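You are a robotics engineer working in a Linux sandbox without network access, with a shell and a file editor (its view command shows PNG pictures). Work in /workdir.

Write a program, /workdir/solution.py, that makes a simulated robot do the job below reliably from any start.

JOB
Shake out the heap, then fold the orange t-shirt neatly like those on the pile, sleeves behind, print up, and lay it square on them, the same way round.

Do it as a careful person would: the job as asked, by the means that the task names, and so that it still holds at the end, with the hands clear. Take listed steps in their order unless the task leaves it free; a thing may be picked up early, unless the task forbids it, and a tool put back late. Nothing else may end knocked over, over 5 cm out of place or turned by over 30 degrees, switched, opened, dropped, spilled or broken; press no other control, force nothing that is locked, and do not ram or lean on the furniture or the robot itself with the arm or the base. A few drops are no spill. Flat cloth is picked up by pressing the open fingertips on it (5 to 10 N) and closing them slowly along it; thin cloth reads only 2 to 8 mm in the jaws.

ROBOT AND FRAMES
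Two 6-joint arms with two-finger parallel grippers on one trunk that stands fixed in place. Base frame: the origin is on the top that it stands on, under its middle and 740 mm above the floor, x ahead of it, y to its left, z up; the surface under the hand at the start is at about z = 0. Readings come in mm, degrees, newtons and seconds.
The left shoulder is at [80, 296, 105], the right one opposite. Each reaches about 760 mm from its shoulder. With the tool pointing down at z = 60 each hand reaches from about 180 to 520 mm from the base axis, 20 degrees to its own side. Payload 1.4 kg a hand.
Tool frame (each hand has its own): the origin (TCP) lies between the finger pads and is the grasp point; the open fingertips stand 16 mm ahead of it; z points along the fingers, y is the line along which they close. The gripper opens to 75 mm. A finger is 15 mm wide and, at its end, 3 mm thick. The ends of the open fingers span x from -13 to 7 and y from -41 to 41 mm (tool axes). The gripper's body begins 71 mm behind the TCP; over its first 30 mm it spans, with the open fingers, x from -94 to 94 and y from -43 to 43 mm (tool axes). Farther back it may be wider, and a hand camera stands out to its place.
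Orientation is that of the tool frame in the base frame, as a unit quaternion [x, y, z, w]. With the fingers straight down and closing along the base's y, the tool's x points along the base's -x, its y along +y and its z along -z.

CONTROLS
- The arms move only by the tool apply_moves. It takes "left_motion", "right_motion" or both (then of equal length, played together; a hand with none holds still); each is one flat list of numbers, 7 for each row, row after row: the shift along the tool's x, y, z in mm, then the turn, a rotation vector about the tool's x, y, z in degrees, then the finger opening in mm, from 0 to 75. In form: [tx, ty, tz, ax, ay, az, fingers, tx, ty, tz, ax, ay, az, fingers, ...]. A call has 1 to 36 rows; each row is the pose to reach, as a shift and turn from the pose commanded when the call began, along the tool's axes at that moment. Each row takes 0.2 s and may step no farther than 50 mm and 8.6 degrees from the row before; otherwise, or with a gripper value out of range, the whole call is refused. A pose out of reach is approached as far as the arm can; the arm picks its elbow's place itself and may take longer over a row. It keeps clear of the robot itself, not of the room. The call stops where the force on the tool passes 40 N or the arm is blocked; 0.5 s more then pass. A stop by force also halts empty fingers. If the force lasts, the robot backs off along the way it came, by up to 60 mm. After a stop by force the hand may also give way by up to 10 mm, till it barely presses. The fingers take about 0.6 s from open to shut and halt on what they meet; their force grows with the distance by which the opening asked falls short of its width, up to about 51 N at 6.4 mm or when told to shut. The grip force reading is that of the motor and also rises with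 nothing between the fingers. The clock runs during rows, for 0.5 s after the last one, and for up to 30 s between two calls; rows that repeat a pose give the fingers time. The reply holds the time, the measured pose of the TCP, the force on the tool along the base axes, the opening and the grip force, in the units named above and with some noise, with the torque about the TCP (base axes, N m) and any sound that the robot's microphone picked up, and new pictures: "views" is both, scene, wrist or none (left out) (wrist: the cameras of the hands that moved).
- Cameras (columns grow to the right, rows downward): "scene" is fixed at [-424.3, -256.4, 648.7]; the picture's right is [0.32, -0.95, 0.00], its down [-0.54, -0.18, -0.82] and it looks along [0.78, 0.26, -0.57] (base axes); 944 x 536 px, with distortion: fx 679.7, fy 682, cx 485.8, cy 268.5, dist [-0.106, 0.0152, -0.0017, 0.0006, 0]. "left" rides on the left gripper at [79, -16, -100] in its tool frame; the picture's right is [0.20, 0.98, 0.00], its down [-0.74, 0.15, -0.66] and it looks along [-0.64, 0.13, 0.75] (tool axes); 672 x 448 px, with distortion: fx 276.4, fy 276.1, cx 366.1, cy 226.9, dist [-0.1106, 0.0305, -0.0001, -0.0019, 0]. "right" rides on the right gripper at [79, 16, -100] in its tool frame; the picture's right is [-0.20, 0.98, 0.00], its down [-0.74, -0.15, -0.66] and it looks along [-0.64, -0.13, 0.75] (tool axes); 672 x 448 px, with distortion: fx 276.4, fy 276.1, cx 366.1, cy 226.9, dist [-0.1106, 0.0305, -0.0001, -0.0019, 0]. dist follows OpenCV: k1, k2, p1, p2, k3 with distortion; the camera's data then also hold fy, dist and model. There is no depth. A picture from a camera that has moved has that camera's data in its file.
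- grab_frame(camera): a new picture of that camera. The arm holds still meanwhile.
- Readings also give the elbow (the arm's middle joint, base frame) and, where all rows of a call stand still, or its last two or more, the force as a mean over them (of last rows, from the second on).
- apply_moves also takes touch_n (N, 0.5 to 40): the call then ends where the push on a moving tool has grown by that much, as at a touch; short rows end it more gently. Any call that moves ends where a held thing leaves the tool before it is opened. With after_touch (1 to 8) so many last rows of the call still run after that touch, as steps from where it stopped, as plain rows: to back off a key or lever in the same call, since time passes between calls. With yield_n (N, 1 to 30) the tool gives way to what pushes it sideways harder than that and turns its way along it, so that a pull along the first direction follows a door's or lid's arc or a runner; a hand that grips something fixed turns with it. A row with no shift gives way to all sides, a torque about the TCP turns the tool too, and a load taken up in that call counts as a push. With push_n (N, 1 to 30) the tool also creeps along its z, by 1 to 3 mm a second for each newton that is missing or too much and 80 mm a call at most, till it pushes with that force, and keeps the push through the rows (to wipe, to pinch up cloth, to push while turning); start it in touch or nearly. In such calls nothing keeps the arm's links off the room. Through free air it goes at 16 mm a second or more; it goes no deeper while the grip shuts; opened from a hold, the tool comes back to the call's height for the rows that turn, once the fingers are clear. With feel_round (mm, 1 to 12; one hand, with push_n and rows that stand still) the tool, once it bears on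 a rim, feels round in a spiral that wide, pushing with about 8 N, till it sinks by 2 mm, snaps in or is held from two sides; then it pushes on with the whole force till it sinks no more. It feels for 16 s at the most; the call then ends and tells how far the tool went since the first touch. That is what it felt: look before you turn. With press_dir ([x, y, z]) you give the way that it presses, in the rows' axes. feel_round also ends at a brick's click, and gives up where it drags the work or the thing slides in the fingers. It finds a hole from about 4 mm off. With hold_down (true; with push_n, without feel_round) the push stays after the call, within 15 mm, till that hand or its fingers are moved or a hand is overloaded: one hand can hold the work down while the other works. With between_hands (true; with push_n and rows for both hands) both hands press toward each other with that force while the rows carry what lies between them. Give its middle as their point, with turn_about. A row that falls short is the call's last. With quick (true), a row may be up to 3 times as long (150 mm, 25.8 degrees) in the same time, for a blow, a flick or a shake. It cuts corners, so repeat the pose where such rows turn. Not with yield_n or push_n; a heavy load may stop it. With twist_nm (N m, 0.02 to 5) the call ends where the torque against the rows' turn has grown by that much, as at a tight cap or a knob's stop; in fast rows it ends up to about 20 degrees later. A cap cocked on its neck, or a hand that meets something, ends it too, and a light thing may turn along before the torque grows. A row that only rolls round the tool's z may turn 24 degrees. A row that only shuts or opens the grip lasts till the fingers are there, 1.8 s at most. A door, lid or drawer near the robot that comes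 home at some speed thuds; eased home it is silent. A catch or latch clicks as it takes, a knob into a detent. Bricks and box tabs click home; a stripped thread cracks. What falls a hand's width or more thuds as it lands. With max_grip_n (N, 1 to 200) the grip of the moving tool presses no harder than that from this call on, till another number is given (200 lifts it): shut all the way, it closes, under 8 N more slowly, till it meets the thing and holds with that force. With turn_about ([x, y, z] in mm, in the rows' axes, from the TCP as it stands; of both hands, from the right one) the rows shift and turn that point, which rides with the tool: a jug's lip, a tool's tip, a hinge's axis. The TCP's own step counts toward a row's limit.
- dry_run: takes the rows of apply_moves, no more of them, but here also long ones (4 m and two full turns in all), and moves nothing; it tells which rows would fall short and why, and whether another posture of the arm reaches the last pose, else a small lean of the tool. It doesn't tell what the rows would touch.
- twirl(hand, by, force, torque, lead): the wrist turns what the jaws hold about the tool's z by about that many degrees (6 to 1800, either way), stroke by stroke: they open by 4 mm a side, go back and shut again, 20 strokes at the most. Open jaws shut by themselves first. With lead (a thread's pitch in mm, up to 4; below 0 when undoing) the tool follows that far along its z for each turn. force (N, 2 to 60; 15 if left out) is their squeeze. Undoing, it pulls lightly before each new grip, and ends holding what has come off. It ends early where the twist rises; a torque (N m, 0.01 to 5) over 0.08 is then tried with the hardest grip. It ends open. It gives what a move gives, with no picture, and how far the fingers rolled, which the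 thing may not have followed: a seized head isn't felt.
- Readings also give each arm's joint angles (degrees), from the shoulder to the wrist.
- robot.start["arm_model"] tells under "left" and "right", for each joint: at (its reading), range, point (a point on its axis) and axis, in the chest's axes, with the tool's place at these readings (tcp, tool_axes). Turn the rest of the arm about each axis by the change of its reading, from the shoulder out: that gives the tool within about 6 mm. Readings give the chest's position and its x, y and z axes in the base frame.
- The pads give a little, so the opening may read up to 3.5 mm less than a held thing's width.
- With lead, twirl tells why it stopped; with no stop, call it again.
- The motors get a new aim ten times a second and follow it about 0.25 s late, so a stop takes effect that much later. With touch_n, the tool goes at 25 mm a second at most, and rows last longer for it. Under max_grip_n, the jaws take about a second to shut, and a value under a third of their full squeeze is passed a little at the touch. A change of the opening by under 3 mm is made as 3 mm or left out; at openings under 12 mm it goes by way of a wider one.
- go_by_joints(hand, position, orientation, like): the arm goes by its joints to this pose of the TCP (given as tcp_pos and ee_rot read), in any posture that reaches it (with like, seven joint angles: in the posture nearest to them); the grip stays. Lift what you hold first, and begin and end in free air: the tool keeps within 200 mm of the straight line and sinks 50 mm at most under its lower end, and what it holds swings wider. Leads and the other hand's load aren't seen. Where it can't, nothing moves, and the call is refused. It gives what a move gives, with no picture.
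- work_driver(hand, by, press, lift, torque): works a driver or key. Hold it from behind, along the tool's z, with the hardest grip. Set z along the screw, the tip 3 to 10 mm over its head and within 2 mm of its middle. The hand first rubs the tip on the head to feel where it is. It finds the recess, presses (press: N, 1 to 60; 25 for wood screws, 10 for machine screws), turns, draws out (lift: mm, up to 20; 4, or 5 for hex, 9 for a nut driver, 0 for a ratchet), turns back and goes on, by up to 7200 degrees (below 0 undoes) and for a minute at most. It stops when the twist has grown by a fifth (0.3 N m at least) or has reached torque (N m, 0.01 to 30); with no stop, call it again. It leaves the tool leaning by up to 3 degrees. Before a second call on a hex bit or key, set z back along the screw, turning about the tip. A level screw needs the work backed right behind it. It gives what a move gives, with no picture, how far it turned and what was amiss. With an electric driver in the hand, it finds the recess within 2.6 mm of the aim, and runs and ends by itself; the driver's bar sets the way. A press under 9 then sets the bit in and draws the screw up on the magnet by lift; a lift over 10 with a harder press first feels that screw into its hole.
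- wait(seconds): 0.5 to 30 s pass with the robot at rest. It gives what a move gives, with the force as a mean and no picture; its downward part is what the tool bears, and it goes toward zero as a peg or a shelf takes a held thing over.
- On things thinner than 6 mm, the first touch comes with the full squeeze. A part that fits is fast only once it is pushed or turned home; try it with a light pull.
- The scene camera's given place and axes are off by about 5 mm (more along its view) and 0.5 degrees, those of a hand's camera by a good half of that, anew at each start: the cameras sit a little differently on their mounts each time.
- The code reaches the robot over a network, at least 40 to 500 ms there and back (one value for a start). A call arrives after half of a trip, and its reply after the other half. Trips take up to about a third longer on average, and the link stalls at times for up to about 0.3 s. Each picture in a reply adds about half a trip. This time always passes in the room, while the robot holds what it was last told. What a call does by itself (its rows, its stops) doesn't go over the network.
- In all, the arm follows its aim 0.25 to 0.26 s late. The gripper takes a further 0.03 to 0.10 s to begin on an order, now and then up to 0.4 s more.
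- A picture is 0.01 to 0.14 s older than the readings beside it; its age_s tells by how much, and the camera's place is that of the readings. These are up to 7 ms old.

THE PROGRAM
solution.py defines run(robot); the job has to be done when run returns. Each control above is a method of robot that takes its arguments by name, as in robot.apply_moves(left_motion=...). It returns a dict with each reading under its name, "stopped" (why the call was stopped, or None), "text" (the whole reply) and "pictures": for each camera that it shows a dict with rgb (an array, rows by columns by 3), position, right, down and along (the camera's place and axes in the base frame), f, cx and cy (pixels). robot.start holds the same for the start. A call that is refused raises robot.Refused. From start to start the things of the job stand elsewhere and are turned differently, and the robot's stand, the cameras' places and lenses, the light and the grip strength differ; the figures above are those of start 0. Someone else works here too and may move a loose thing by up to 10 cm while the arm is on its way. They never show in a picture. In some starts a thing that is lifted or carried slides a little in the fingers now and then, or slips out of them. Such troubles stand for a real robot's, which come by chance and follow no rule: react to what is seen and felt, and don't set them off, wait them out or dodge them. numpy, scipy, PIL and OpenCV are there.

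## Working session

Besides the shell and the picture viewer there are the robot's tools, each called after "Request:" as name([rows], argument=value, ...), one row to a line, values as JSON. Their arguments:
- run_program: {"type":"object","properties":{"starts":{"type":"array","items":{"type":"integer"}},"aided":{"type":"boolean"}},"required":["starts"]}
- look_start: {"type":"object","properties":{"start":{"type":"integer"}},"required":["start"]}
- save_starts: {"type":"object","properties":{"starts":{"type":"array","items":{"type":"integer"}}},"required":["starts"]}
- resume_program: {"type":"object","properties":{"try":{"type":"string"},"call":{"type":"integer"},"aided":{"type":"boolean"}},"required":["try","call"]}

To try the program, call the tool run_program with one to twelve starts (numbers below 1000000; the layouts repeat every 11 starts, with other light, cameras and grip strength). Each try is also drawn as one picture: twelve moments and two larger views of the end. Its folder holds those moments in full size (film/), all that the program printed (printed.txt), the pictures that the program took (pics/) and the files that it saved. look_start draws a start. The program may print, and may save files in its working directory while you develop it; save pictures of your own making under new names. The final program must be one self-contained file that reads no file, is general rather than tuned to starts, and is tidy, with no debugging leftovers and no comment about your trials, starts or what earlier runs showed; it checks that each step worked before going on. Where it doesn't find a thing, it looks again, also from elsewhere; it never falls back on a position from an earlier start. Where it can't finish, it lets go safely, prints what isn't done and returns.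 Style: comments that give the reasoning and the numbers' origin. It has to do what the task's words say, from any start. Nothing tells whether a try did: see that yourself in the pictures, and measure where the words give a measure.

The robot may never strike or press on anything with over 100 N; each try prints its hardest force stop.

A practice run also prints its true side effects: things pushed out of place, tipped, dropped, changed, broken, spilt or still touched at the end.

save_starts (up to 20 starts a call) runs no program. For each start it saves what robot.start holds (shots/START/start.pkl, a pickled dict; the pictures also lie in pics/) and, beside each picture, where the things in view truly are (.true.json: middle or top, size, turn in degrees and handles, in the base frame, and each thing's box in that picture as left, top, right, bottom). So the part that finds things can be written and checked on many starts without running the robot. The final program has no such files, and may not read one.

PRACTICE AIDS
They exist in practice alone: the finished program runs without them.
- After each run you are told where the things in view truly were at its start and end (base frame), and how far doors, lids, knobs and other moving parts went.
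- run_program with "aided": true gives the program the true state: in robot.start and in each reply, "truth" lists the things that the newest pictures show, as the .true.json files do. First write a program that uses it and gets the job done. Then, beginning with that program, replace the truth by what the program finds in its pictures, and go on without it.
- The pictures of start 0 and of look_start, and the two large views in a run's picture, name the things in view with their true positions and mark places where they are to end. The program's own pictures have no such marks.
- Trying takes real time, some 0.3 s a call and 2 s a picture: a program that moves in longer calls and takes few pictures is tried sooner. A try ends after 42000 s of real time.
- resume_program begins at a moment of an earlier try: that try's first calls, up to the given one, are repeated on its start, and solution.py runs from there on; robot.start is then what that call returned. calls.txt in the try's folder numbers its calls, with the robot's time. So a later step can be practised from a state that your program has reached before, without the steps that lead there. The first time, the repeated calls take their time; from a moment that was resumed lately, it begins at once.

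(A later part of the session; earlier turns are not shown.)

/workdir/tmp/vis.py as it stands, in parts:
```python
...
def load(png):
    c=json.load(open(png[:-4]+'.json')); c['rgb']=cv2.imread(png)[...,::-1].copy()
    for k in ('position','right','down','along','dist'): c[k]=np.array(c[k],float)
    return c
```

View /workdir/tmp/a.png

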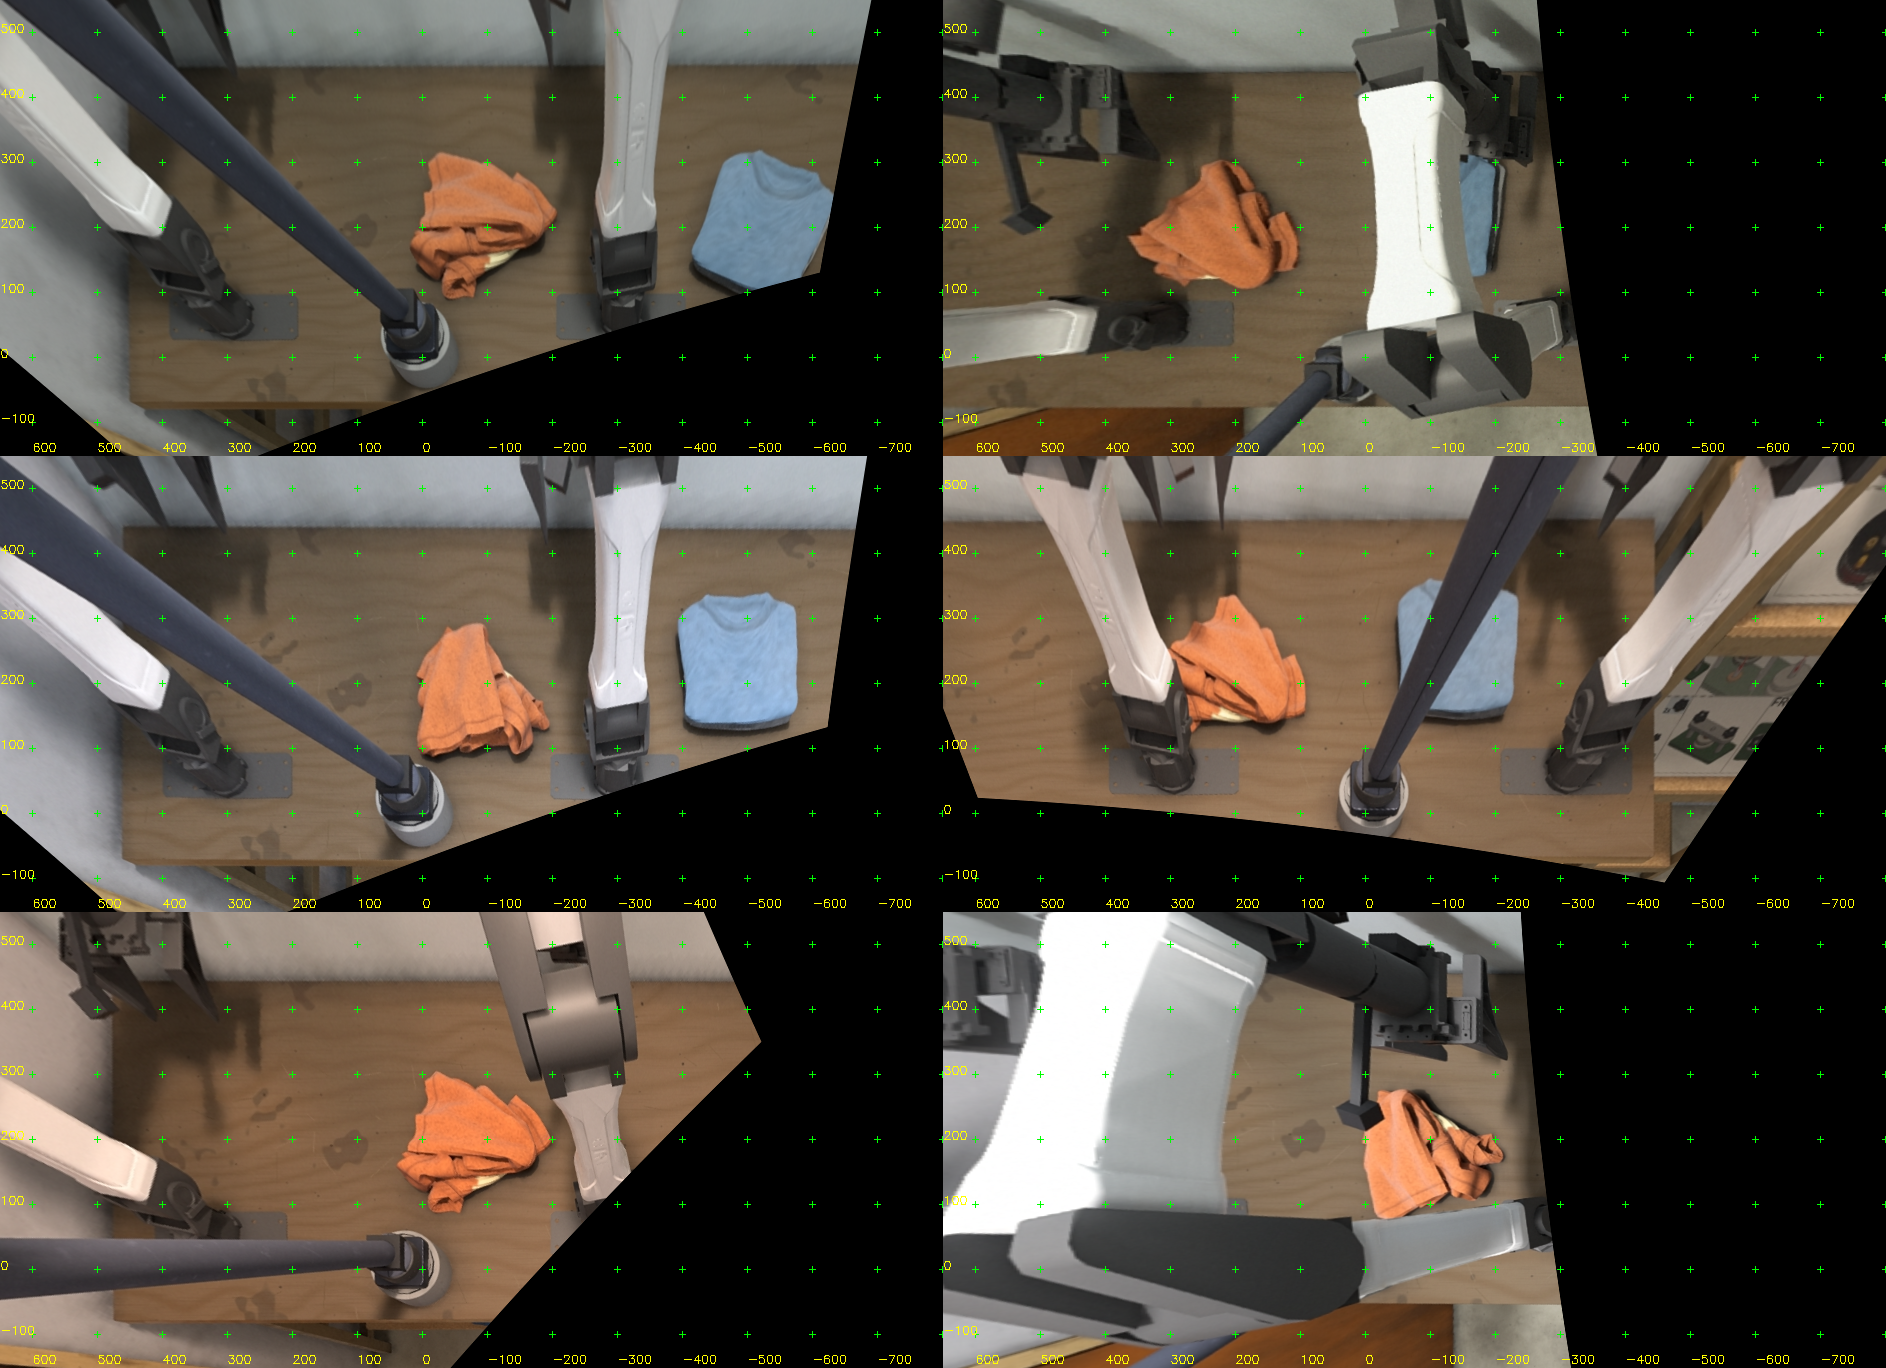

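View /workdir/tmp/b.png

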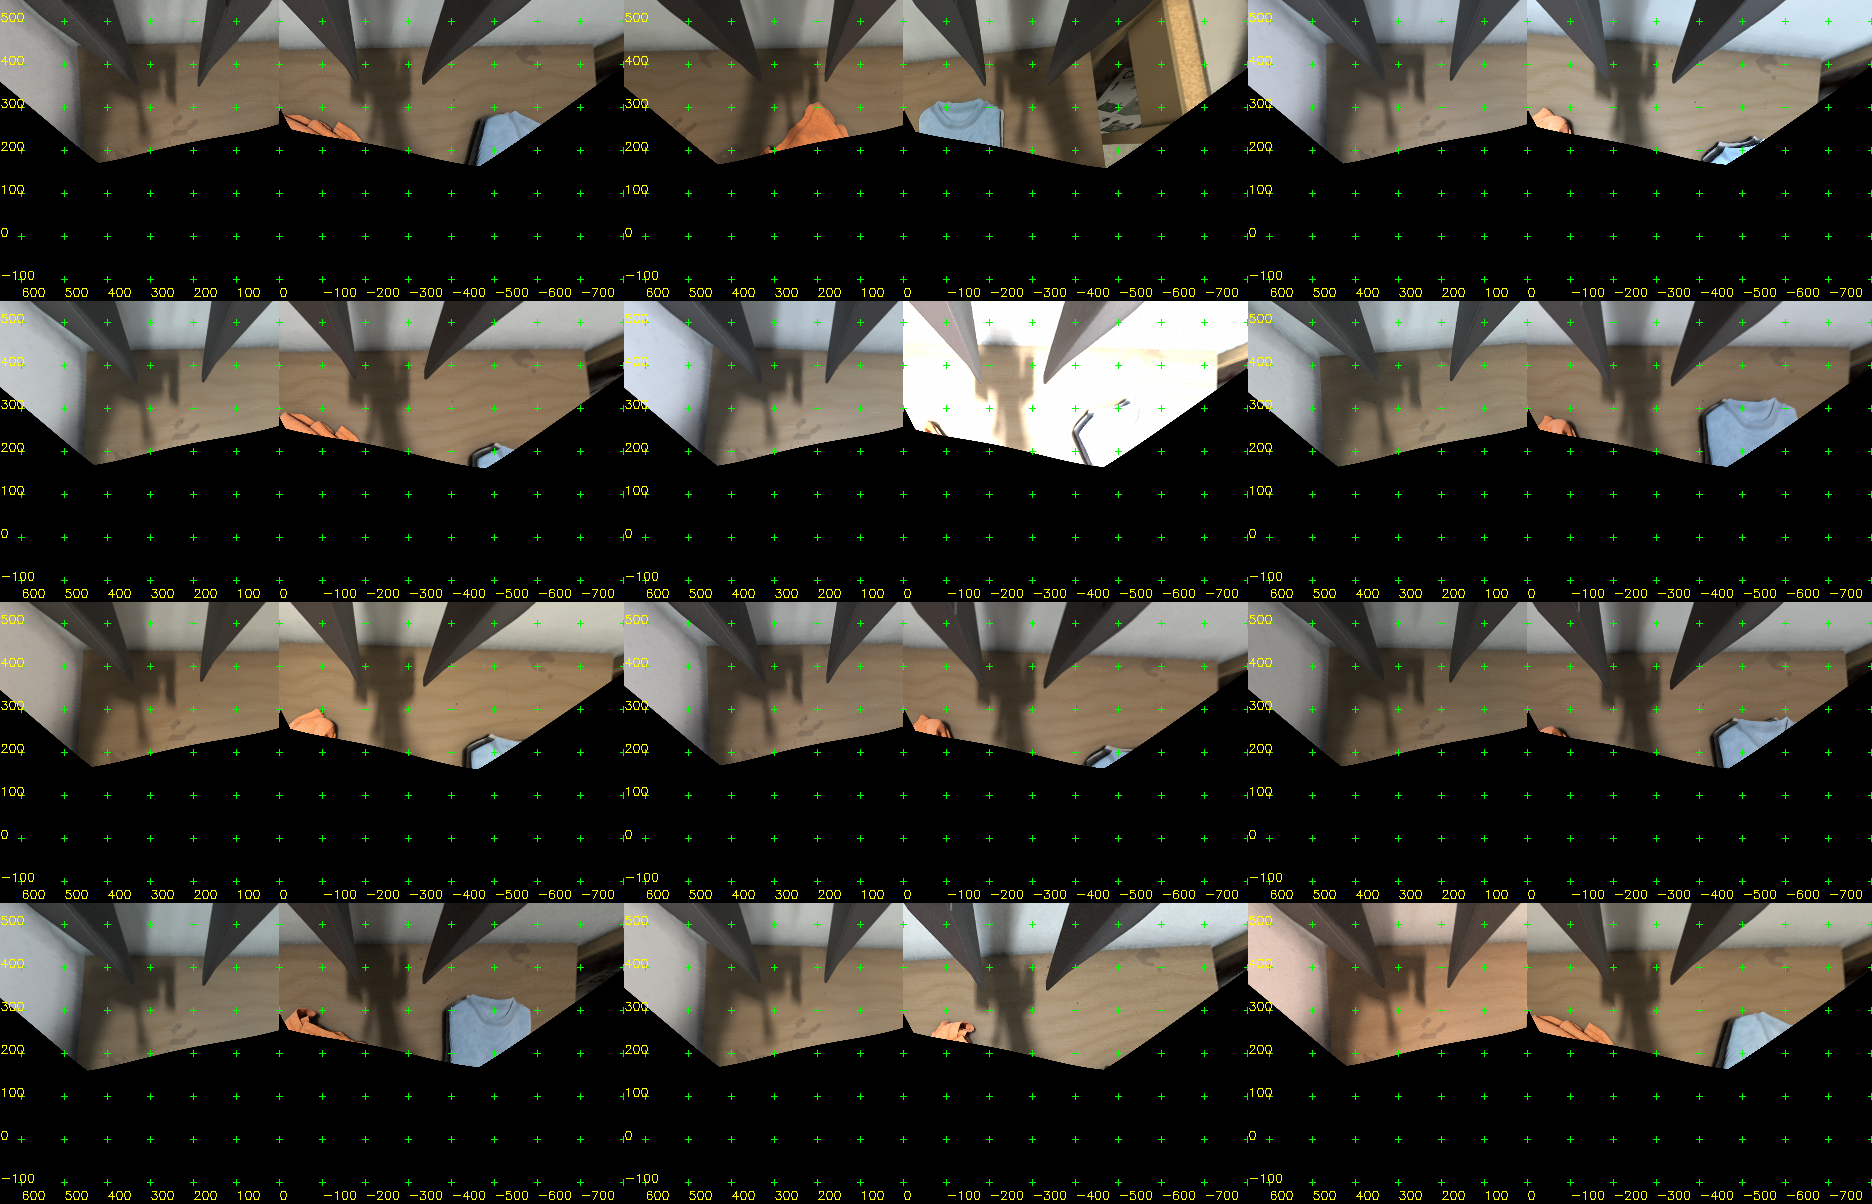

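Request:
look_start(start=12)

```text
time: 0.0
left_tcp_pos: [298.8, 243.0, 130.6]
left_ee_rot: [0.0, 1.0, 0.0, -0.01]
left_ft_force: [1.6, -0.6, 0.6]
left_moment: [-0.02, 0.0, -0.02]
left_opening: 75.1
left_grip_force: 0.0
left_joint angles: [11.2, 4.5, 0.0, 98.9, 77.7, 89.8, 11.3]
left_elbow: [99.9, 292.0, 367.9]
right_tcp_pos: [294.7, -244.0, 126.2]
right_ee_rot: [-0.003, 1.0, -0.001, -0.021]
right_ft_force: [0.5, -0.4, 0.5]
right_moment: [0.04, -0.03, 0.01]
right_opening: 75.1
right_grip_force: 0.0
right_joint angles: [11.2, 4.8, 0.0, 99.9, 77.7, 89.7, 10.8]
right_elbow: [101.0, -291.9, 368.1]
chest position: [0.2, -0.1, 105.1]
chest axes: [[1.0, 0.0, 0.0], [0.0, 1.0, 0.0], [0.0, 0.0, 1.0]]
pictures: runs/002_start12/pics/000_scene.png, runs/002_start12/pics/000_right.png, runs/002_start12/pics/000_left.png
```

```bash
cd /workdir; cat > tmp/kin.py <<'EOF'
import numpy as np, pickle
from scipy.spatial.transform import Rotation as Rot
class Kin:
    def __init__(s,m,chest=(0,0,105)):
        k=[0,1,3,4,5,6]
        s.at=np.array(m['at'])[k]; s.axis=np.array(m['axis'])[k]; s.axis/=np.linalg.norm(s.axis,axis=1)[:,None]
        s.pt=np.array(m['point'])[k]+chest; s.rng=np.array(m['range'])[k]
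        s.tcp=np.array(m['tcp'])+chest; s.R=np.array(m['tool_axes']).T
    def fk(s,q,full=False):
        R=np.eye(3); t=np.zeros(3); ax=[];pt=[]
        for i in range(6):
            ax.append(R@s.axis[i]); pt.append(R@s.pt[i]+t)
            r=Rot.from_rotvec(s.axis[i]*np.radians(q[i]-s.at[i])).as_matrix()
            t=t+R@(s.pt[i]-r@s.pt[i]); R=R@r
        if full: return R@s.tcp+t,R@s.R,np.array(ax),np.array(pt)
        return R@s.tcp+t,R@s.R
    def ik(s,p,R,q0=None,n=60):
        q=(s.at if q0 is None else np.array(q0,float)).copy()
        for _ in range(n):
            a,B,ax,pt=s.fk(q,True)
            e=np.r_[p-a,200*Rot.from_matrix(R@B.T).as_rotvec()]
            if np.abs(e).max()<.2: break
            J=np.vstack([np.cross(ax,a-pt).T,200*ax.T])
            d=np.degrees(np.linalg.solve(J.T@J+100*np.eye(6),J.T@e)); d*=min(1,20/np.abs(d).max())
            q=np.clip(q+d,s.rng[:,0],s.rng[:,1])
        return q,np.abs(e).max()
def tool(yaw=0,pitch=0,roll=0):
    # pitch>0: fingers point forward (toward heading)
    return (Rot.from_euler('z',yaw,degrees=True)*Rot.from_euler('y',-pitch,degrees=True)*Rot.from_euler('y',180,degrees=True)*Rot.from_euler('z',roll,degrees=True)).as_matrix()
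if __name__=='__main__':
    s=pickle.load(open('/workdir/shots/0/start.pkl','rb'))
    K=Kin(s['arm_model']['right'])
    print(K.fk(K.at)); print(tool(0,30))
    for pitch in (-40,-20,0,30,60,90):
        print('pitch',pitch)
        for z in (600,550,500,450,400,350,300,200,100,15):
            row=''
            for r in range(50,700,25):
                q,e=K.ik(np.array([60+r,-300,z]),tool(0,pitch))
                row+='#' if e<1 else '.'
            print('%4d'%z,row)
EOF
python3 tmp/kin.py
```

```text
(array([ 297.9, -243.3,  124.2]), array([[-0.9995, -0.0016, -0.0304],
       [-0.0016,  1.    , -0.0014],
       [ 0.0304, -0.0013, -0.9995]]))
[[-0.8660254  0.         0.5      ]
 [ 0.         1.         0.       ]
 [-0.5        0.        -0.8660254]]
pitch -40
 600 ..........................
 550 ..........................
 500 ..........................
 450 ..........................
 400 ..........................
 350 ..........................
 300 ..........................
 200 ..........................
 100 ..........................
  15 ########..................
pitch -20
 600 ..........................
 550 ..........................
 500 ..........................
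 450 ..........................
 400 ..........................
 350 ..........................
 300 ..........................
 200 ..........................
 100 #########.................
  15 #############.............
pitch 0
 600 ..........................
 550 ..........................
 500 ..........................
 450 ..........................
 400 ..........................
 350 ..........................
 300 ..........................
 200 ..........................
 100 ###############...........
  15 #################.........
pitch 30
 600 ..........................
 550 ..........................
 500 ..........................
 450 ..........................
 400 ..........................
 350 ..........................
 300 ........#####.............
 200 ..#################.......
 100 #####################.....
  15 .######################...
pitch 60
 600 ..........................
 550 ..........................
 500 ..........................
 450 .........##...............
 400 ....#############.........
 350 ..##################......
 300 ######################....
 200 #########################.
 100 ....######################
  15 .........#################
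pitch 90
 600 ..........................
 550 ...#############..........
 500 ####################......
 450 #######################...
 400 #########################.
 350 ##########################
 300 ..########################
 200 .......###################
 100 ............##############
  15 ...................#######
```

```bash
cd /workdir; cat > tmp/views.py <<'EOF'
from kin import *
from scipy.optimize import minimize
s=pickle.load(open('/workdir/shots/0/start.pkl','rb'))
rng=np.random.default_rng(0)
for side,cp,ca in (('right',[79,16,-100],[-.64,-.13,.75]),('left',[79,-16,-100],[-.64,.13,.75])):
  K=Kin(s['arm_model'][side]); cp=np.array(cp,float); ca=np.array(ca)
  for T in ([260,0,0],[180,-510,0]):
    if side=='left' and T[1]<-100: continue
    T=np.array(T,float)
    for H in (300,400,480):
        def cost(q):
            p,R,ax,pt=K.fk(q,True); c=p+R@cp; a=R@ca
            d=T-c; d/=np.linalg.norm(d)
            xs=np.r_[pt[:,0]+60,p[0]+40,c[0]+30]
            return (np.degrees(np.arccos(np.clip(d@a,-1,1)))/10)**2+(np.degrees(np.arccos(-d[2]))/10)**2+((c[2]-H)/20)**2+(np.maximum(xs-440,0)**2).sum()/25
        best=min((minimize(cost,rng.uniform(K.rng[:,0],K.rng[:,1]),bounds=K.rng+[3,-3]) for _ in range(8)),key=lambda r:r.fun)
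        p,R=K.fk(best.x); print(side,T,H,round(best.fun,2),best.x.round(),'tcp',p.round(),'cam',(p+R@cp).round(),(R@ca).round(2),'z',R[:,2].round(2))
EOF
cd tmp; time python3 views.py
```

```text
right [260.   0.   0.] 300 0.36 [ 79.  18.  88.  81. 130. -90.] tcp [265.  -2. 172.] cam [260.   0. 300.] [-0.   -0.   -0.99] z [ 0.62 -0.23 -0.75]
right [260.   0.   0.] 400 0.36 [ 35.   1.  86.  74.  53. 107.] tcp [259.   5. 272.] cam [260.   0. 400.] [-0.   -0.   -0.99] z [-0.14  0.64 -0.75]
right [260.   0.   0.] 480 0.4 [ 36.   2.  68.  85.  54. 115.] tcp [257.   0. 351.] cam [254.  -9. 479.] [ 0.02  0.04 -0.99] z [-0.06  0.68 -0.73]
right [ 180. -510.    0.] 300 0.36 [-95. -22. 127.  66.  50.  91.] tcp [ 185. -511.  172.] cam [ 180. -510.  300.] [-0.   -0.   -0.99] z [ 0.64 -0.16 -0.75]
right [ 180. -510.    0.] 400 0.36 [-91. -30. 109.  77.  55. 115.] tcp [ 184. -512.  272.] cam [ 180. -510.  400.] [-0.    0.   -0.99] z [ 0.57 -0.33 -0.75]
right [ 180. -510.    0.] 480 2.52 [ -26.  -24.   95.   85.  137. -115.] tcp [ 177. -524.  349.] cam [ 155. -490.  471.] [ 0.19 -0.23 -0.95] z [-0.07 -0.79 -0.62]
left [260.   0.   0.] 300 0.36 [34. 14. 94. 71. 49. 81.] tcp [257.  -4. 172.] cam [260.   0. 300.] [ 0.   -0.   -0.99] z [-0.35 -0.55 -0.75]
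left [260.   0.   0.] 400 0.36 [  78.    7.   80.   85.  130. -115.] tcp [265.   0. 272.] cam [260.   0. 400.] [ 0.   -0.   -0.99] z [ 0.66  0.02 -0.75]
left [260.   0.   0.] 480 0.39 [ 36.   2.  68.  85.  54. 115.] tcp [257.  -0. 351.] cam [254.   9. 479.] [ 0.02 -0.04 -0.99] z [-0.06 -0.68 -0.73]
real	0m2.766s
user	0m5.188s
sys	0m0.060s
```

```bash
cd /workdir; mkdir -p dev; cat > dev/lib0.py <<'EOF'
import numpy as np, cv2, pickle, time, os, json
from scipy.spatial.transform import Rotation as Rot
from scipy.optimize import minimize

class Kin:
    def __init__(s,m,chest=(0,0,105)):
        k=[0,1,3,4,5,6]
        s.at=np.array(m['at'])[k]; s.axis=np.array(m['axis'])[k]; s.axis/=np.linalg.norm(s.axis,axis=1)[:,None]
        s.pt=np.array(m['point'])[k]+chest; s.rng=np.array(m['range'])[k]
        s.tcp=np.array(m['tcp'])+chest; s.R=Rot.from_matrix(np.array(m['tool_axes']).T).as_matrix()
    def fk(s,q,full=False):
        R=np.eye(3); t=np.zeros(3); ax=[];pt=[]
        rs=Rot.from_rotvec(s.axis*np.radians(q-s.at)[:,None]).as_matrix()
        for i in range(6):
            ax.append(R@s.axis[i]); pt.append(R@s.pt[i]+t)
            r=rs[i]
            t=t+R@(s.pt[i]-r@s.pt[i]); R=R@r
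        if full: return R@s.tcp+t,R@s.R,np.array(ax),np.array(pt)
        return R@s.tcp+t,R@s.R
    def ik(s,p,R,q0=None,n=60):
        q=(s.at if q0 is None else np.array(q0,float)).copy()
        for _ in range(n):
            a,B,ax,pt=s.fk(q,True)
            e=np.r_[p-a,200*Rot.from_matrix(R@B.T).as_rotvec()]
            if np.abs(e).max()<.2: break
            J=np.vstack([np.cross(ax,a-pt).T,200*ax.T])
            d=np.degrees(np.linalg.solve(J.T@J+100*np.eye(6),J.T@e)); d*=min(1,20/np.abs(d).max())
            q=np.clip(q+d,s.rng[:,0],s.rng[:,1])
        return q,np.abs(e).max()
def tool(yaw=0,pitch=0,roll=0):
    return (Rot.from_euler('z',yaw,degrees=True)*Rot.from_euler('y',-pitch,degrees=True)*Rot.from_euler('y',180,degrees=True)*Rot.from_euler('z',roll,degrees=True)).as_matrix()
SIDES=('left','right')
class Bot:
    def __init__(s,robot):
        s.r=robot; s.last=robot.start; s.n=0; s.t0=time.time()
        am=robot.start.get('arm_model') or pickle.load(open('/workdir/shots/0/start.pkl','rb'))['arm_model']
        s.kin={h:Kin(am[h]) for h in SIDES}
        s.cmd={h:s.pose(h) for h in SIDES}; s.open={h:(75. if s.last[h+'_opening']>20 else 0.) for h in SIDES}
    def pose(s,h): return np.array(s.last[h+'_tcp_pos']),Rot.from_quat(s.last[h+'_ee_rot']).as_matrix()
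    def q(s,h): return np.array(s.last[h+'_joint angles'])[[0,1,3,4,5,6]]
    def log(s,tag,hs=SIDES):
        L=s.last
        print('[%s] t=%.1f wall=%.0f stop=%s'%(tag,L['time'],time.time()-s.t0,L['stopped']),*['\n    %s p=%s err=%s F=%s op=%.1f gf=%.1f q=%s'%(h[0],L[h+'_tcp_pos'],(s.pose(h)[0]-s.cmd[h][0]).round(1),L[h+'_ft_force'],L[h+'_opening'],L[h+'_grip_force'],s.q(h).round().astype(int)) for h in hs])
    def rows(s,tracks,**kw):
        a={}
        for h,tr in tracks.items():
            p0,R0=s.cmd[h]
            a[h+'_motion']=[float(v) for p,R,o in tr for v in np.r_[R0.T@(p-p0),np.degrees(Rot.from_matrix(R0.T@R).as_rotvec()),o]]
        s.last=s.r.apply_moves(**a,**kw)
        for h,tr in tracks.items():
            s.cmd[h]=(np.array(tr[-1][0],float),tr[-1][1]); s.open[h]=tr[-1][2]
            if s.last['stopped']: s.cmd[h]=s.pose(h)
        if s.last['stopped']: print('STOP',s.last['stopped'])
        return s.last
    def play(s,tracks,**kw):
        n=len(next(iter(tracks.values())))
        for i in range(0,n,36):
            s.rows({h:t[i:i+36] for h,t in tracks.items()},**kw)
            if s.last['stopped']: break
    def path(s,wps,step=40,turn=8):
        # wps: list of dict hand->(p,R,o) ; None keeps
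        hs=[h for h in SIDES if any(h in w for w in wps)]
        cur={h:(s.cmd[h][0],s.cmd[h][1],s.open[h]) for h in hs}; tr={h:[] for h in hs}
        for w in wps:
            nxt={}
            for h in hs:
                g=list(w.get(h,()))+[None]*3
                nxt[h]=tuple(cur[h][i] if g[i] is None else (np.array(g[i],float) if i<2 else g[i]) for i in range(3))
            rv={h:Rot.from_matrix(cur[h][1].T@nxt[h][1]).as_rotvec() for h in hs}
            n=w.get('n',1)
            for h in hs: n=max(n,int(np.ceil(np.linalg.norm(nxt[h][0]-cur[h][0])/w.get('step',step))),int(np.ceil(np.degrees(np.linalg.norm(rv[h]))/w.get('turn',turn))))
            for h in hs:
                for k in range(1,n+1):
                    f=k/n; tr[h].append((cur[h][0]+f*(nxt[h][0]-cur[h][0]),cur[h][1]@Rot.from_rotvec(rv[h]*f).as_matrix(),cur[h][2]+f*(nxt[h][2]-cur[h][2])))
            cur=nxt
        return tr
    def go(s,*wps,step=40,turn=8,**kw): s.play(s.path(wps,step,turn),**kw)
    def joints(s,goal):
        # joint-space move through Cartesian rows
        q0={h:s.kin[h].ik(*s.cmd[h],s.q(h))[0] for h in goal}
        n=2
        while True:
            tr={h:[(*s.kin[h].fk(q0[h]+(np.array(goal[h])-q0[h])*k/n),s.open[h]) for k in range(1,n+1)] for h in goal}
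            ok=True
            for h,t in tr.items():
                pv=s.cmd[h]
                for p,R,o in t:
                    if np.linalg.norm(p-pv[0])>47 or np.degrees(Rot.from_matrix(pv[1].T@R).magnitude())>8.2: ok=False
                    pv=(p,R)
            if ok or n>100: break
            n+=1
        s.play(tr)
    def snap(s,cam,tag=''):
        r=s.r.grab_frame(camera=cam)
        if r.get('truth'):
            for t in (r['truth']['things'] if isinstance(r['truth'],dict) else r['truth']):
                if 'orange' in t['name']: print('   truth',tag,{k:t[k] for k in t if k not in('box','name','corners')})
        return r['pictures'][cam]
EOF
cat > dev/e1.py <<'EOF'
def run(robot):
    print(os.getcwd(), os.listdir('.'), os.path.exists('/workdir/dev'))
    b=Bot(robot); b.log('start')
    print(robot.start.get('truth'))
    b.joints({'left':[36,2,68,85,54,115],'right':[-91,-30,109,77,55,115]}); b.log('view')
    print(b.last['text'])
    b.snap('left'); b.snap('right'); b.snap('scene'); b.log('pics')
    b.joints({'left':[11,4,100,75,90,11],'right':[11,4,100,75,90,11]}); b.log('home')
    R=tool(45,0,0)
    b.go({'right':([200,-60,120],R,75)}); b.log('above'); b.snap('right')
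    b.go({'right':([200,-60,45],R,50)}); b.log('low')
    b.go({'right':([200,-60,10],R,50)},touch_n=5); b.log('touch'); print(b.last['text']); b.snap('right')
    b.go({'right':(None,None,0),'n':8}); b.log('shut'); b.snap('right')
    b.go({'right':([220,-40,150],tool(55,10,0),0)},{'right':([250,0,350],tool(58,60,0),0)},{'right':([250,0,520],tool(58,90,0),0)}); b.log('lift')
    b.snap('scene'); b.snap('right'); b.snap('left')
    b.log('end')
EOF
cat dev/lib0.py dev/e1.py > solution.py
```

```text
(no output)
```

Request:
run_program(starts=[0], aided=true)

```text
start 0: the program ran to its end; ended at 31 s after 16 calls; force stops 0; side effects: rag tee is still touched; picture: runs/003_start0/film.png
truly, at the start (base frame, mm): small orange t-shirt middle [188.0, -86.0, 22.0], its own corners (two of the hem, then the upper outer ends) [[276.0, -80.0, 2.0], [216.0, -10.0, 10.0], [134.0, 6.0, 15.0], [207.0, -190.0, 1.0]], the middle of its top edge [96.0, -26.0, 7.0], 23% lying open; folded blue t-shirt middle [179.0, -508.0, 30.0], turned -112.0 degrees; folded grey t-shirt middle [178.0, -517.0, 10.0], turned -115.0 degrees
truly, at the end (base frame, mm): small orange t-shirt middle [265.0, 36.0, 361.0], its own corners (two of the hem, then the upper outer ends) [[185.0, 100.0, 486.0], [234.0, 41.0, 540.0], [248.0, 79.0, 241.0], [309.0, 146.0, 239.0]], the middle of its top edge [325.0, 0.0, 201.0], 12% lying open
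5.2, 89.8, 11.3]
left_elbow: [97.1, 293.0, 368.0]
right_tcp_pos: [200.2, -59.2, 34.4]
right_ee_rot: [-0.38, 0.925, 0.003, 0.003]
right_ft_force: [-0.4, -0.7, 1.6]
right_moment: [0.03, 0.05, 0.0]
right_opening: 49.8
right_grip_force: 0.1
right_joint angles: [57.7, 13.6, 0.0, 110.2, 55.7, 89.9, 13.0]
right_elbow: [103.9, -229.9, 361.8]
right joints allow a turn about the tool's z of: [110.0, -140.0]
chest position: [-0.1, -0.1, 105.1]
chest axes: [[1.0, 0.0, 0.0], [0.0, 1.0, 0.0], [0.0, 0.0, 1.0]]
stopped in row 1 (right hand): the force on the tool changed by as much as was asked; the commanded pose now lies on the row's line, as far along as the tool got
   truth  {'centre': [188.0, -84.0, 17.0], 'top_z': 57.0, 'own_corners': [[278.0, -77.0, 2.0], [221.0, -11.0, 9.0], [135.0, 12.0, 7.0], [207.0, -190.0, 1.0]], 'lies_open': 0.24, 'neck': [96.0, -26.0, 7.0]}
[shut] t=26.5 wall=232 stop=None 
    l p=[304.4, 242.1, 127.1] err=[-1.  -1.7  0.8] F=[0.2, -0.3, -0.3] op=75.0 gf=0.0 q=[ 11   4 100  75  90  11] 
    r p=[201.2, -59.3, 31.7] err=[ 1.  -0.1 -2.7] F=[-0.3, 0.5, 1.4] op=6.7 gf=8.5 q=[ 58  14 110  55  90  13]
   truth  {'centre': [189.0, -84.0, 17.0], 'top_z': 60.0, 'own_corners': [[279.0, -72.0, 2.0], [218.0, -14.0, 5.0], [144.0, 12.0, 13.0], [207.0, -189.0, 1.0]], 'lies_open': 0.24, 'neck': [93.0, -28.0, 7.0]}
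[lift] t=30.4 wall=310 stop=None 
    l p=[304.4, 242.1, 127.1] err=[-1.  -1.7  0.8] F=[0.7, 0.0, 0.6] op=75.0 gf=0.1 q=[ 11   4 100  75  90  11] 
    r p=[252.7, 3.6, 509.4] err=[  2.7   3.6 -10.6] F=[0.0, -0.6, -3.2] op=6.4 gf=6.9 q=[ 57 -12  64  40  89   1]
   truth  {'centre': [263.0, 35.0, 361.0], 'top_z': 559.0, 'own_corners': [[188.0, 103.0, 486.0], [234.0, 42.0, 540.0], [246.0, 74.0, 241.0], [312.0, 141.0, 237.0]], 'lies_open': 0.12, 'neck': [319.0, -1.0, 200.0]}
   truth  {'centre': [259.0, 34.0, 361.0], 'top_z': 559.0, 'own_corners': [[187.0, 103.0, 487.0], [234.0, 41.0, 540.0], [235.0, 71.0, 241.0], [293.0, 142.0, 234.0]], 'lies_open': 0.11, 'neck': [314.0, -4.0, 199.0]}
   truth  {'centre': [264.0, 37.0, 361.0], 'top_z': 559.0, 'own_corners': [[185.0, 99.0, 485.0], [234.0, 41.0, 540.0], [246.0, 77.0, 241.0], [301.0, 150.0, 239.0]], 'lies_open': 0.12, 'neck': [326.0, 3.0, 201.0]}
[end] t=30.4 wall=326 stop=None 
    l p=[304.4, 242.1, 127.1] err=[-1.  -1.7  0.8] F=[0.7, 0.0, 0.6] op=75.0 gf=0.1 q=[ 11   4 100  75  90  11] 
    r p=[252.7, 3.6, 509.4] err=[  2.7   3.6 -10.6] F=[0.0, -0.6, -3.2] op=6.4 gf=6.9 q=[ 57 -12  64  40  89   1]
```

```bash
cd /workdir; ls -R runs/003_start0; cat runs/003_start0/calls.txt | cut -c1-200; head -c 6000 runs/003_start0/printed.txt
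```

```text
runs/003_start0:
calls.txt
film
film.png
pics
printed.txt
solution.py

runs/003_start0/film:
00_0s.png
01_6s.png
02_6s.png
03_7s.png
04_13s.png
05_13s.png
06_18s.png
07_18s.png
08_26s.png
09_31s.png
10_31s.png
11_31s.png

runs/003_start0/pics:
000_left.json
000_left.png
000_right.json
000_right.png
000_scene.json
000_scene.png
003_left.json
003_left.png
004_right.json
004_right.png
005_scene.json
005_scene.png
009_right.json
009_right.png
013_right.json
013_right.png
016_right.json
016_right.png
018_scene.json
018_scene.png
019_right.json
019_right.png
020_left.json
020_left.png
1 6.0 s apply_moves
2 6.2 s grab_frame
3 6.5 s grab_frame
4 6.7 s grab_frame
5 12.7 s apply_moves
6 14.6 s apply_moves
7 14.8 s grab_frame
8 16.0 s apply_moves
9 17.9 s apply_moves
10 18.1 s grab_frame
11 26.5 s apply_moves
12 26.6 s grab_frame
13 30.4 s apply_moves
14 30.6 s grab_frame
15 30.9 s grab_frame
16 31.2 s grab_frame
/workdir/runs/003_start0 ['.link', 'solution.py', 'printed.txt', 'pics'] True
[start] t=0.0 wall=0 stop=None 
    l p=[298.8, 243.2, 119.6] err=[0. 0. 0.] F=[-0.2, 0.7, -0.9] op=75.0 gf=0.1 q=[ 11   4 102  75  90  11] 
    r p=[297.9, -243.5, 124.1] err=[0. 0. 0.] F=[0.2, 0.5, -0.3] op=75.0 gf=0.0 q=[ 11   5 100  77  90  11]
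[{'name': 'small orange t-shirt', 'centre': [188.0, -86.0, 22.0], 'corners': [[133.0, 11.0, 36.0], [89.0, -73.0, 2.0], [211.0, -202.0, 6.0], [287.0, -25.0, 21.0]], 'top_z': 56.0, 'own_corners': [[276.0, -80.0, 2.0], [216.0, -10.0, 10.0], [134.0, 6.0, 15.0], [207.0, -190.0, 1.0]], 'lies_open': 0.23, 'neck': [96.0, -26.0, 7.0]}, {'name': 'folded blue t-shirt', 'centre': [179.0, -508.0, 30.0], 'size': [180.0, 199.0, 20.0], 'yaw': -112.0, 'tilt': 0, 'foot_top_z': [20.0, 41.0]}, {'name': 'folded grey t-shirt', 'centre': [178.0, -517.0, 10.0], 'size': [180.0, 199.0, 20.0], 'yaw': -115.0, 'tilt': 0, 'foot_top_z': [-2.0, 22.0]}]
[view] t=6.0 wall=10 stop=None 
    l p=[255.5, -0.3, 347.3] err=[ 1.7  1.1 -1.8] F=[1.6, -0.1, 0.5] op=75.0 gf=0.1 q=[ 36   2  68  85  54 114] 
    r p=[184.7, -512.8, 275.6] err=[ 0.3 -0.4 -0.2] F=[1.9, 0.8, -1.5] op=75.0 gf=0.0 q=[-91 -30 109  77  55 115]
time: 6.0
left_tcp_pos: [255.5, -0.3, 347.3]
left_ee_rot: [-0.539, 0.76, -0.272, -0.238]
left_ft_force: [1.6, -0.1, 0.5]
left_moment: [0.02, -0.02, -0.05]
left_opening: 75.0
left_grip_force: 0.1
left_joint angles: [35.7, 2.3, 0.0, 67.8, 85.4, 54.2, 114.4]
left_elbow: [84.9, 282.1, 369.0]
right_tcp_pos: [184.7, -512.8, 275.6]
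right_ee_rot: [0.924, -0.147, 0.327, 0.135]
right_ft_force: [1.9, 0.8, -1.5]
right_moment: [-0.05, 0.03, -0.02]
right_opening: 75.0
right_grip_force: 0.0
right_joint angles: [-90.6, -29.9, 0.0, 108.9, 76.8, 55.4, 115.1]
right_elbow: [61.0, -188.1, 334.1]
left joints allow a turn about the tool's z of: [30.0, 0.0]
right joints allow a turn about the tool's z of: [0.0, -250.0]
chest position: [-0.1, -0.1, 105.1]
chest axes: [[1.0, 0.0, 0.0], [0.0, 1.0, 0.0], [0.0, 0.0, 1.0]]
   truth  {'centre': [188.0, -86.0, 22.0], 'top_z': 56.0, 'own_corners': [[276.0, -80.0, 2.0], [216.0, -10.0, 10.0], [134.0, 6.0, 15.0], [207.0, -190.0, 1.0]], 'lies_open': 0.23, 'neck': [96.0, -26.0, 7.0]}
   truth  {'centre': [188.0, -86.0, 22.0], 'top_z': 56.0, 'own_corners': [[276.0, -80.0, 2.0], [216.0, -10.0, 10.0], [134.0, 6.0, 15.0], [207.0, -190.0, 1.0]], 'lies_open': 0.23, 'neck': [96.0, -26.0, 7.0]}
   truth  {'centre': [188.0, -86.0, 22.0], 'top_z': 56.0, 'own_corners': [[276.0, -80.0, 2.0], [216.0, -10.0, 10.0], [134.0, 6.0, 15.0], [207.0, -190.0, 1.0]], 'lies_open': 0.23, 'neck': [96.0, -26.0, 7.0]}
[pics] t=6.0 wall=16 stop=None 
    l p=[255.5, -0.3, 347.3] err=[ 1.7  1.1 -1.8] F=[1.6, -0.1, 0.5] op=75.0 gf=0.1 q=[ 36   2  68  85  54 114] 
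    r p=[184.7, -512.8, 275.6] err=[ 0.3 -0.4 -0.2] F=[1.9, 0.8, -1.5] op=75.0 gf=0.0 q=[-91 -30 109  77  55 115]
[home] t=12.7 wall=26 stop=None 
    l p=[304.7, 242.7, 127.2] err=[-0.7 -1.1  0.9] F=[0.8, 0.1, 0.9] op=75.0 gf=0.2 q=[ 11   4 100  75  90  11] 
    r p=[304.4, -243.6, 126.4] err=[-1.   0.2  0.1] F=[-1.4, 0.1, -1.1] op=75.0 gf=0.1 q=[ 11   4 100  75  90  11]
[above] t=14.6 wall=30 stop=None 
    l p=[304.6, 242.7, 127.1] err=[-0.8 -1.1  0.8] F=[0.4, 0.7, 0.8] op=75.0 gf=0.0 q=[ 11   4 100  75  90  11] 
    r p=[199.5, -61.6, 120.8] err=[-0.5 -1.6  0.8] F=[-0.8, -0.4, -0.7] op=75.0 gf=0.1 q=[58 10 95 75 90 13]
   truth  {'centre': [188.0, -86.0, 22.0], 'top_z': 56.0, 'own_corners': [[276.0, -80.0, 2.0], [216.0, -10.0, 10.0], [134.0, 6.0, 15.0], [207.0, -190.0, 1.0]], 'lies_open': 0.23, 'neck': [96.0, -26.0, 7.0]}
[low] t=16.0 wall=37 stop=None 
    l p=[304.6, 242.6, 127.1] err=[-0.8 -1.2  0.8] F=[0.8, -0.2, 0.5] op=75.0 gf=0.1 q=[ 11   4 100  75  90  11] 
    r p=[201.2, -58.9, 48.0] err=[1.2 1.1 3. ] F=[-0.9, -0.1, 1.3] op=49.8 gf=0.0 q=[ 58  13 108  59  90  13]
STOP stopped in row 1 (right hand): the force on the tool changed by as much as was asked; the commanded pose now lies on the row's line, as far along as the tool got
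[touch] t=17.9 wall=73 stop=stopped in row 1 (right hand): the force on the tool changed by as much as was asked; the commanded pose now lies on the row's line, as far along as the tool got 
    l p=[304.4, 242.1, 127.1] err=[-1.  -1.7  0.8] F=[-0.5, -0.2, 0.7] op=75.0 gf=0.1 q=[ 11   4 100  75  90  11] 
    r p=[200.2, -59.2, 34.4] err=[0. 0. 0.] F=[-0.4, -0.7, 1.6] op=49.8 gf=0.1 q=[ 58  14 110  56  90  13]
time: 17.9
left_tcp_pos: [304.4, 242.1, 127.1]
left_ee_rot: [-0.001, 1.0, -0.003, 0.008]
left_ft_force: [-0.5, -0.2, 0.7]
left_moment: [-0.01, 0.01, -0.01]
left_opening: 75.0
left_grip_force: 0.1
left_joint angles: [11.2, 3.9, 0.0, 100.0, 75.2, 89.8, 11.3]
left_elbow: [97.1, 293.0, 368.0]
right_tcp_pos: [200.2, -59.2, 34.4]
right_ee_rot: [-0.38, 0.925, 0.003, 0.003]
right_ft_force: [-0.4, -0.7, 1.6]
right_moment: [0.03, 0.05, 0.0]
right_opening: 49.8
right_grip_force: 0.1
right_joint angles: [57.7, 13.6, 0.0, 110.2, 55.7, 89.9, 13.0]
right_elbow: [103.9, -229.9, 361.8]
right joints allow a turn about the tool's z of: [110.0, -140.0]
chest position: [-0.1, -0.1, 105.1]
chest axes: [[1.0, 0.0, 0.0], [0.0, 1.0, 0.0], [0.0, 0.0, 1.0]]
stopped in row 1 (right hand): the force on the tool changed by as much as was asked; the commanded pose now lies on the row's line, as far along as the tool got
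   truth  {'centre': [188.0, -84.0, 17.0], 'top_z': 57.0, 'own_corners': [[278.0, -77.0, 2.0], [221.0, -11.0, 9.0], [135.0, 12.0, 7.0], [207.0, -190.0, 1.0]], 'lies_open': 0.24, 'neck': [96.0, -26.0, 7.0]}
[shut] t=26.5 wall=232 stop=None 
    l p=[304.4, 242.1, 127.1] err=[-1.  -1.7  0.8] F=[0.2, -0.3, -0.3] op=75.0 gf=0.0 q=[ 11   4 100  75  90  11] 
    r p=[201.2, -59.3, 31.7] err=[ 1.  -0.1 -2.7] F=[-0.3, 0.5, 1.4] op=6.7 gf=8.5 q=[ 58  14 110  55  90  13]
   truth  {'centre': [189.0, -84.0, 17.0], 'top_z': 60.0, 'own_corners': [[279.0, -72.0, 2.0], [218.0, -14.0, 5.0], [144.0, 12.0, 13.0], [207.0, -189.0, 1.0]], 'lies_open'
```

View /workdir/runs/003_start0/film.png

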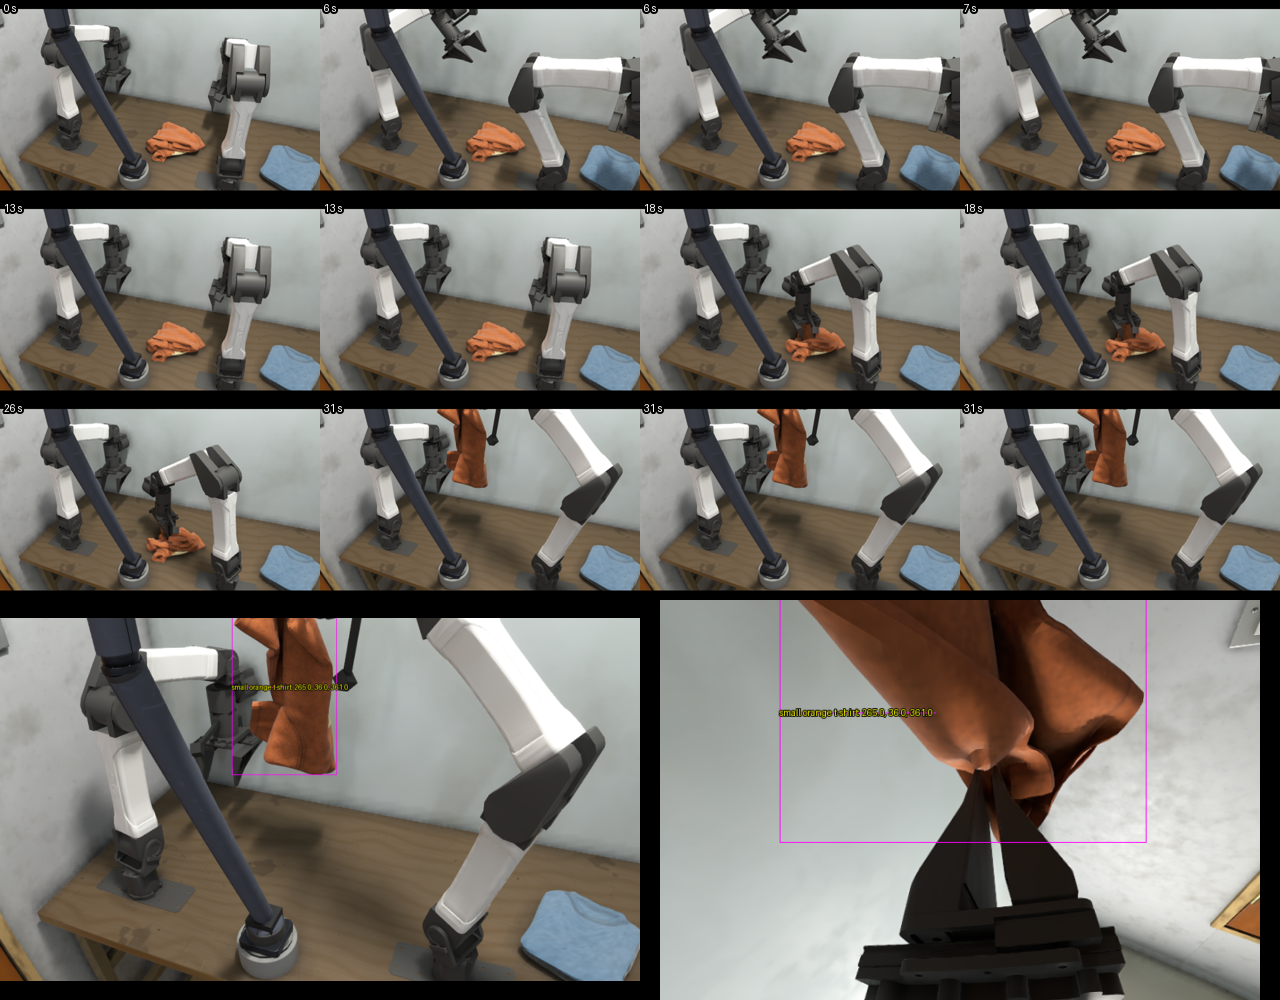

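```bash
cd /workdir/runs/003_start0/pics; python3 -c "
import cv2,numpy as np
ims=[cv2.imread(f) for f in ['003_left.png','004_right.png','009_right.png','013_right.png','016_right.png','020_left.png']]
cv2.imwrite('/workdir/tmp/a.png',np.vstack([np.hstack(ims[r*3:r*3+3]) for r in range(2)]))
"
```

```text
(no output)
```

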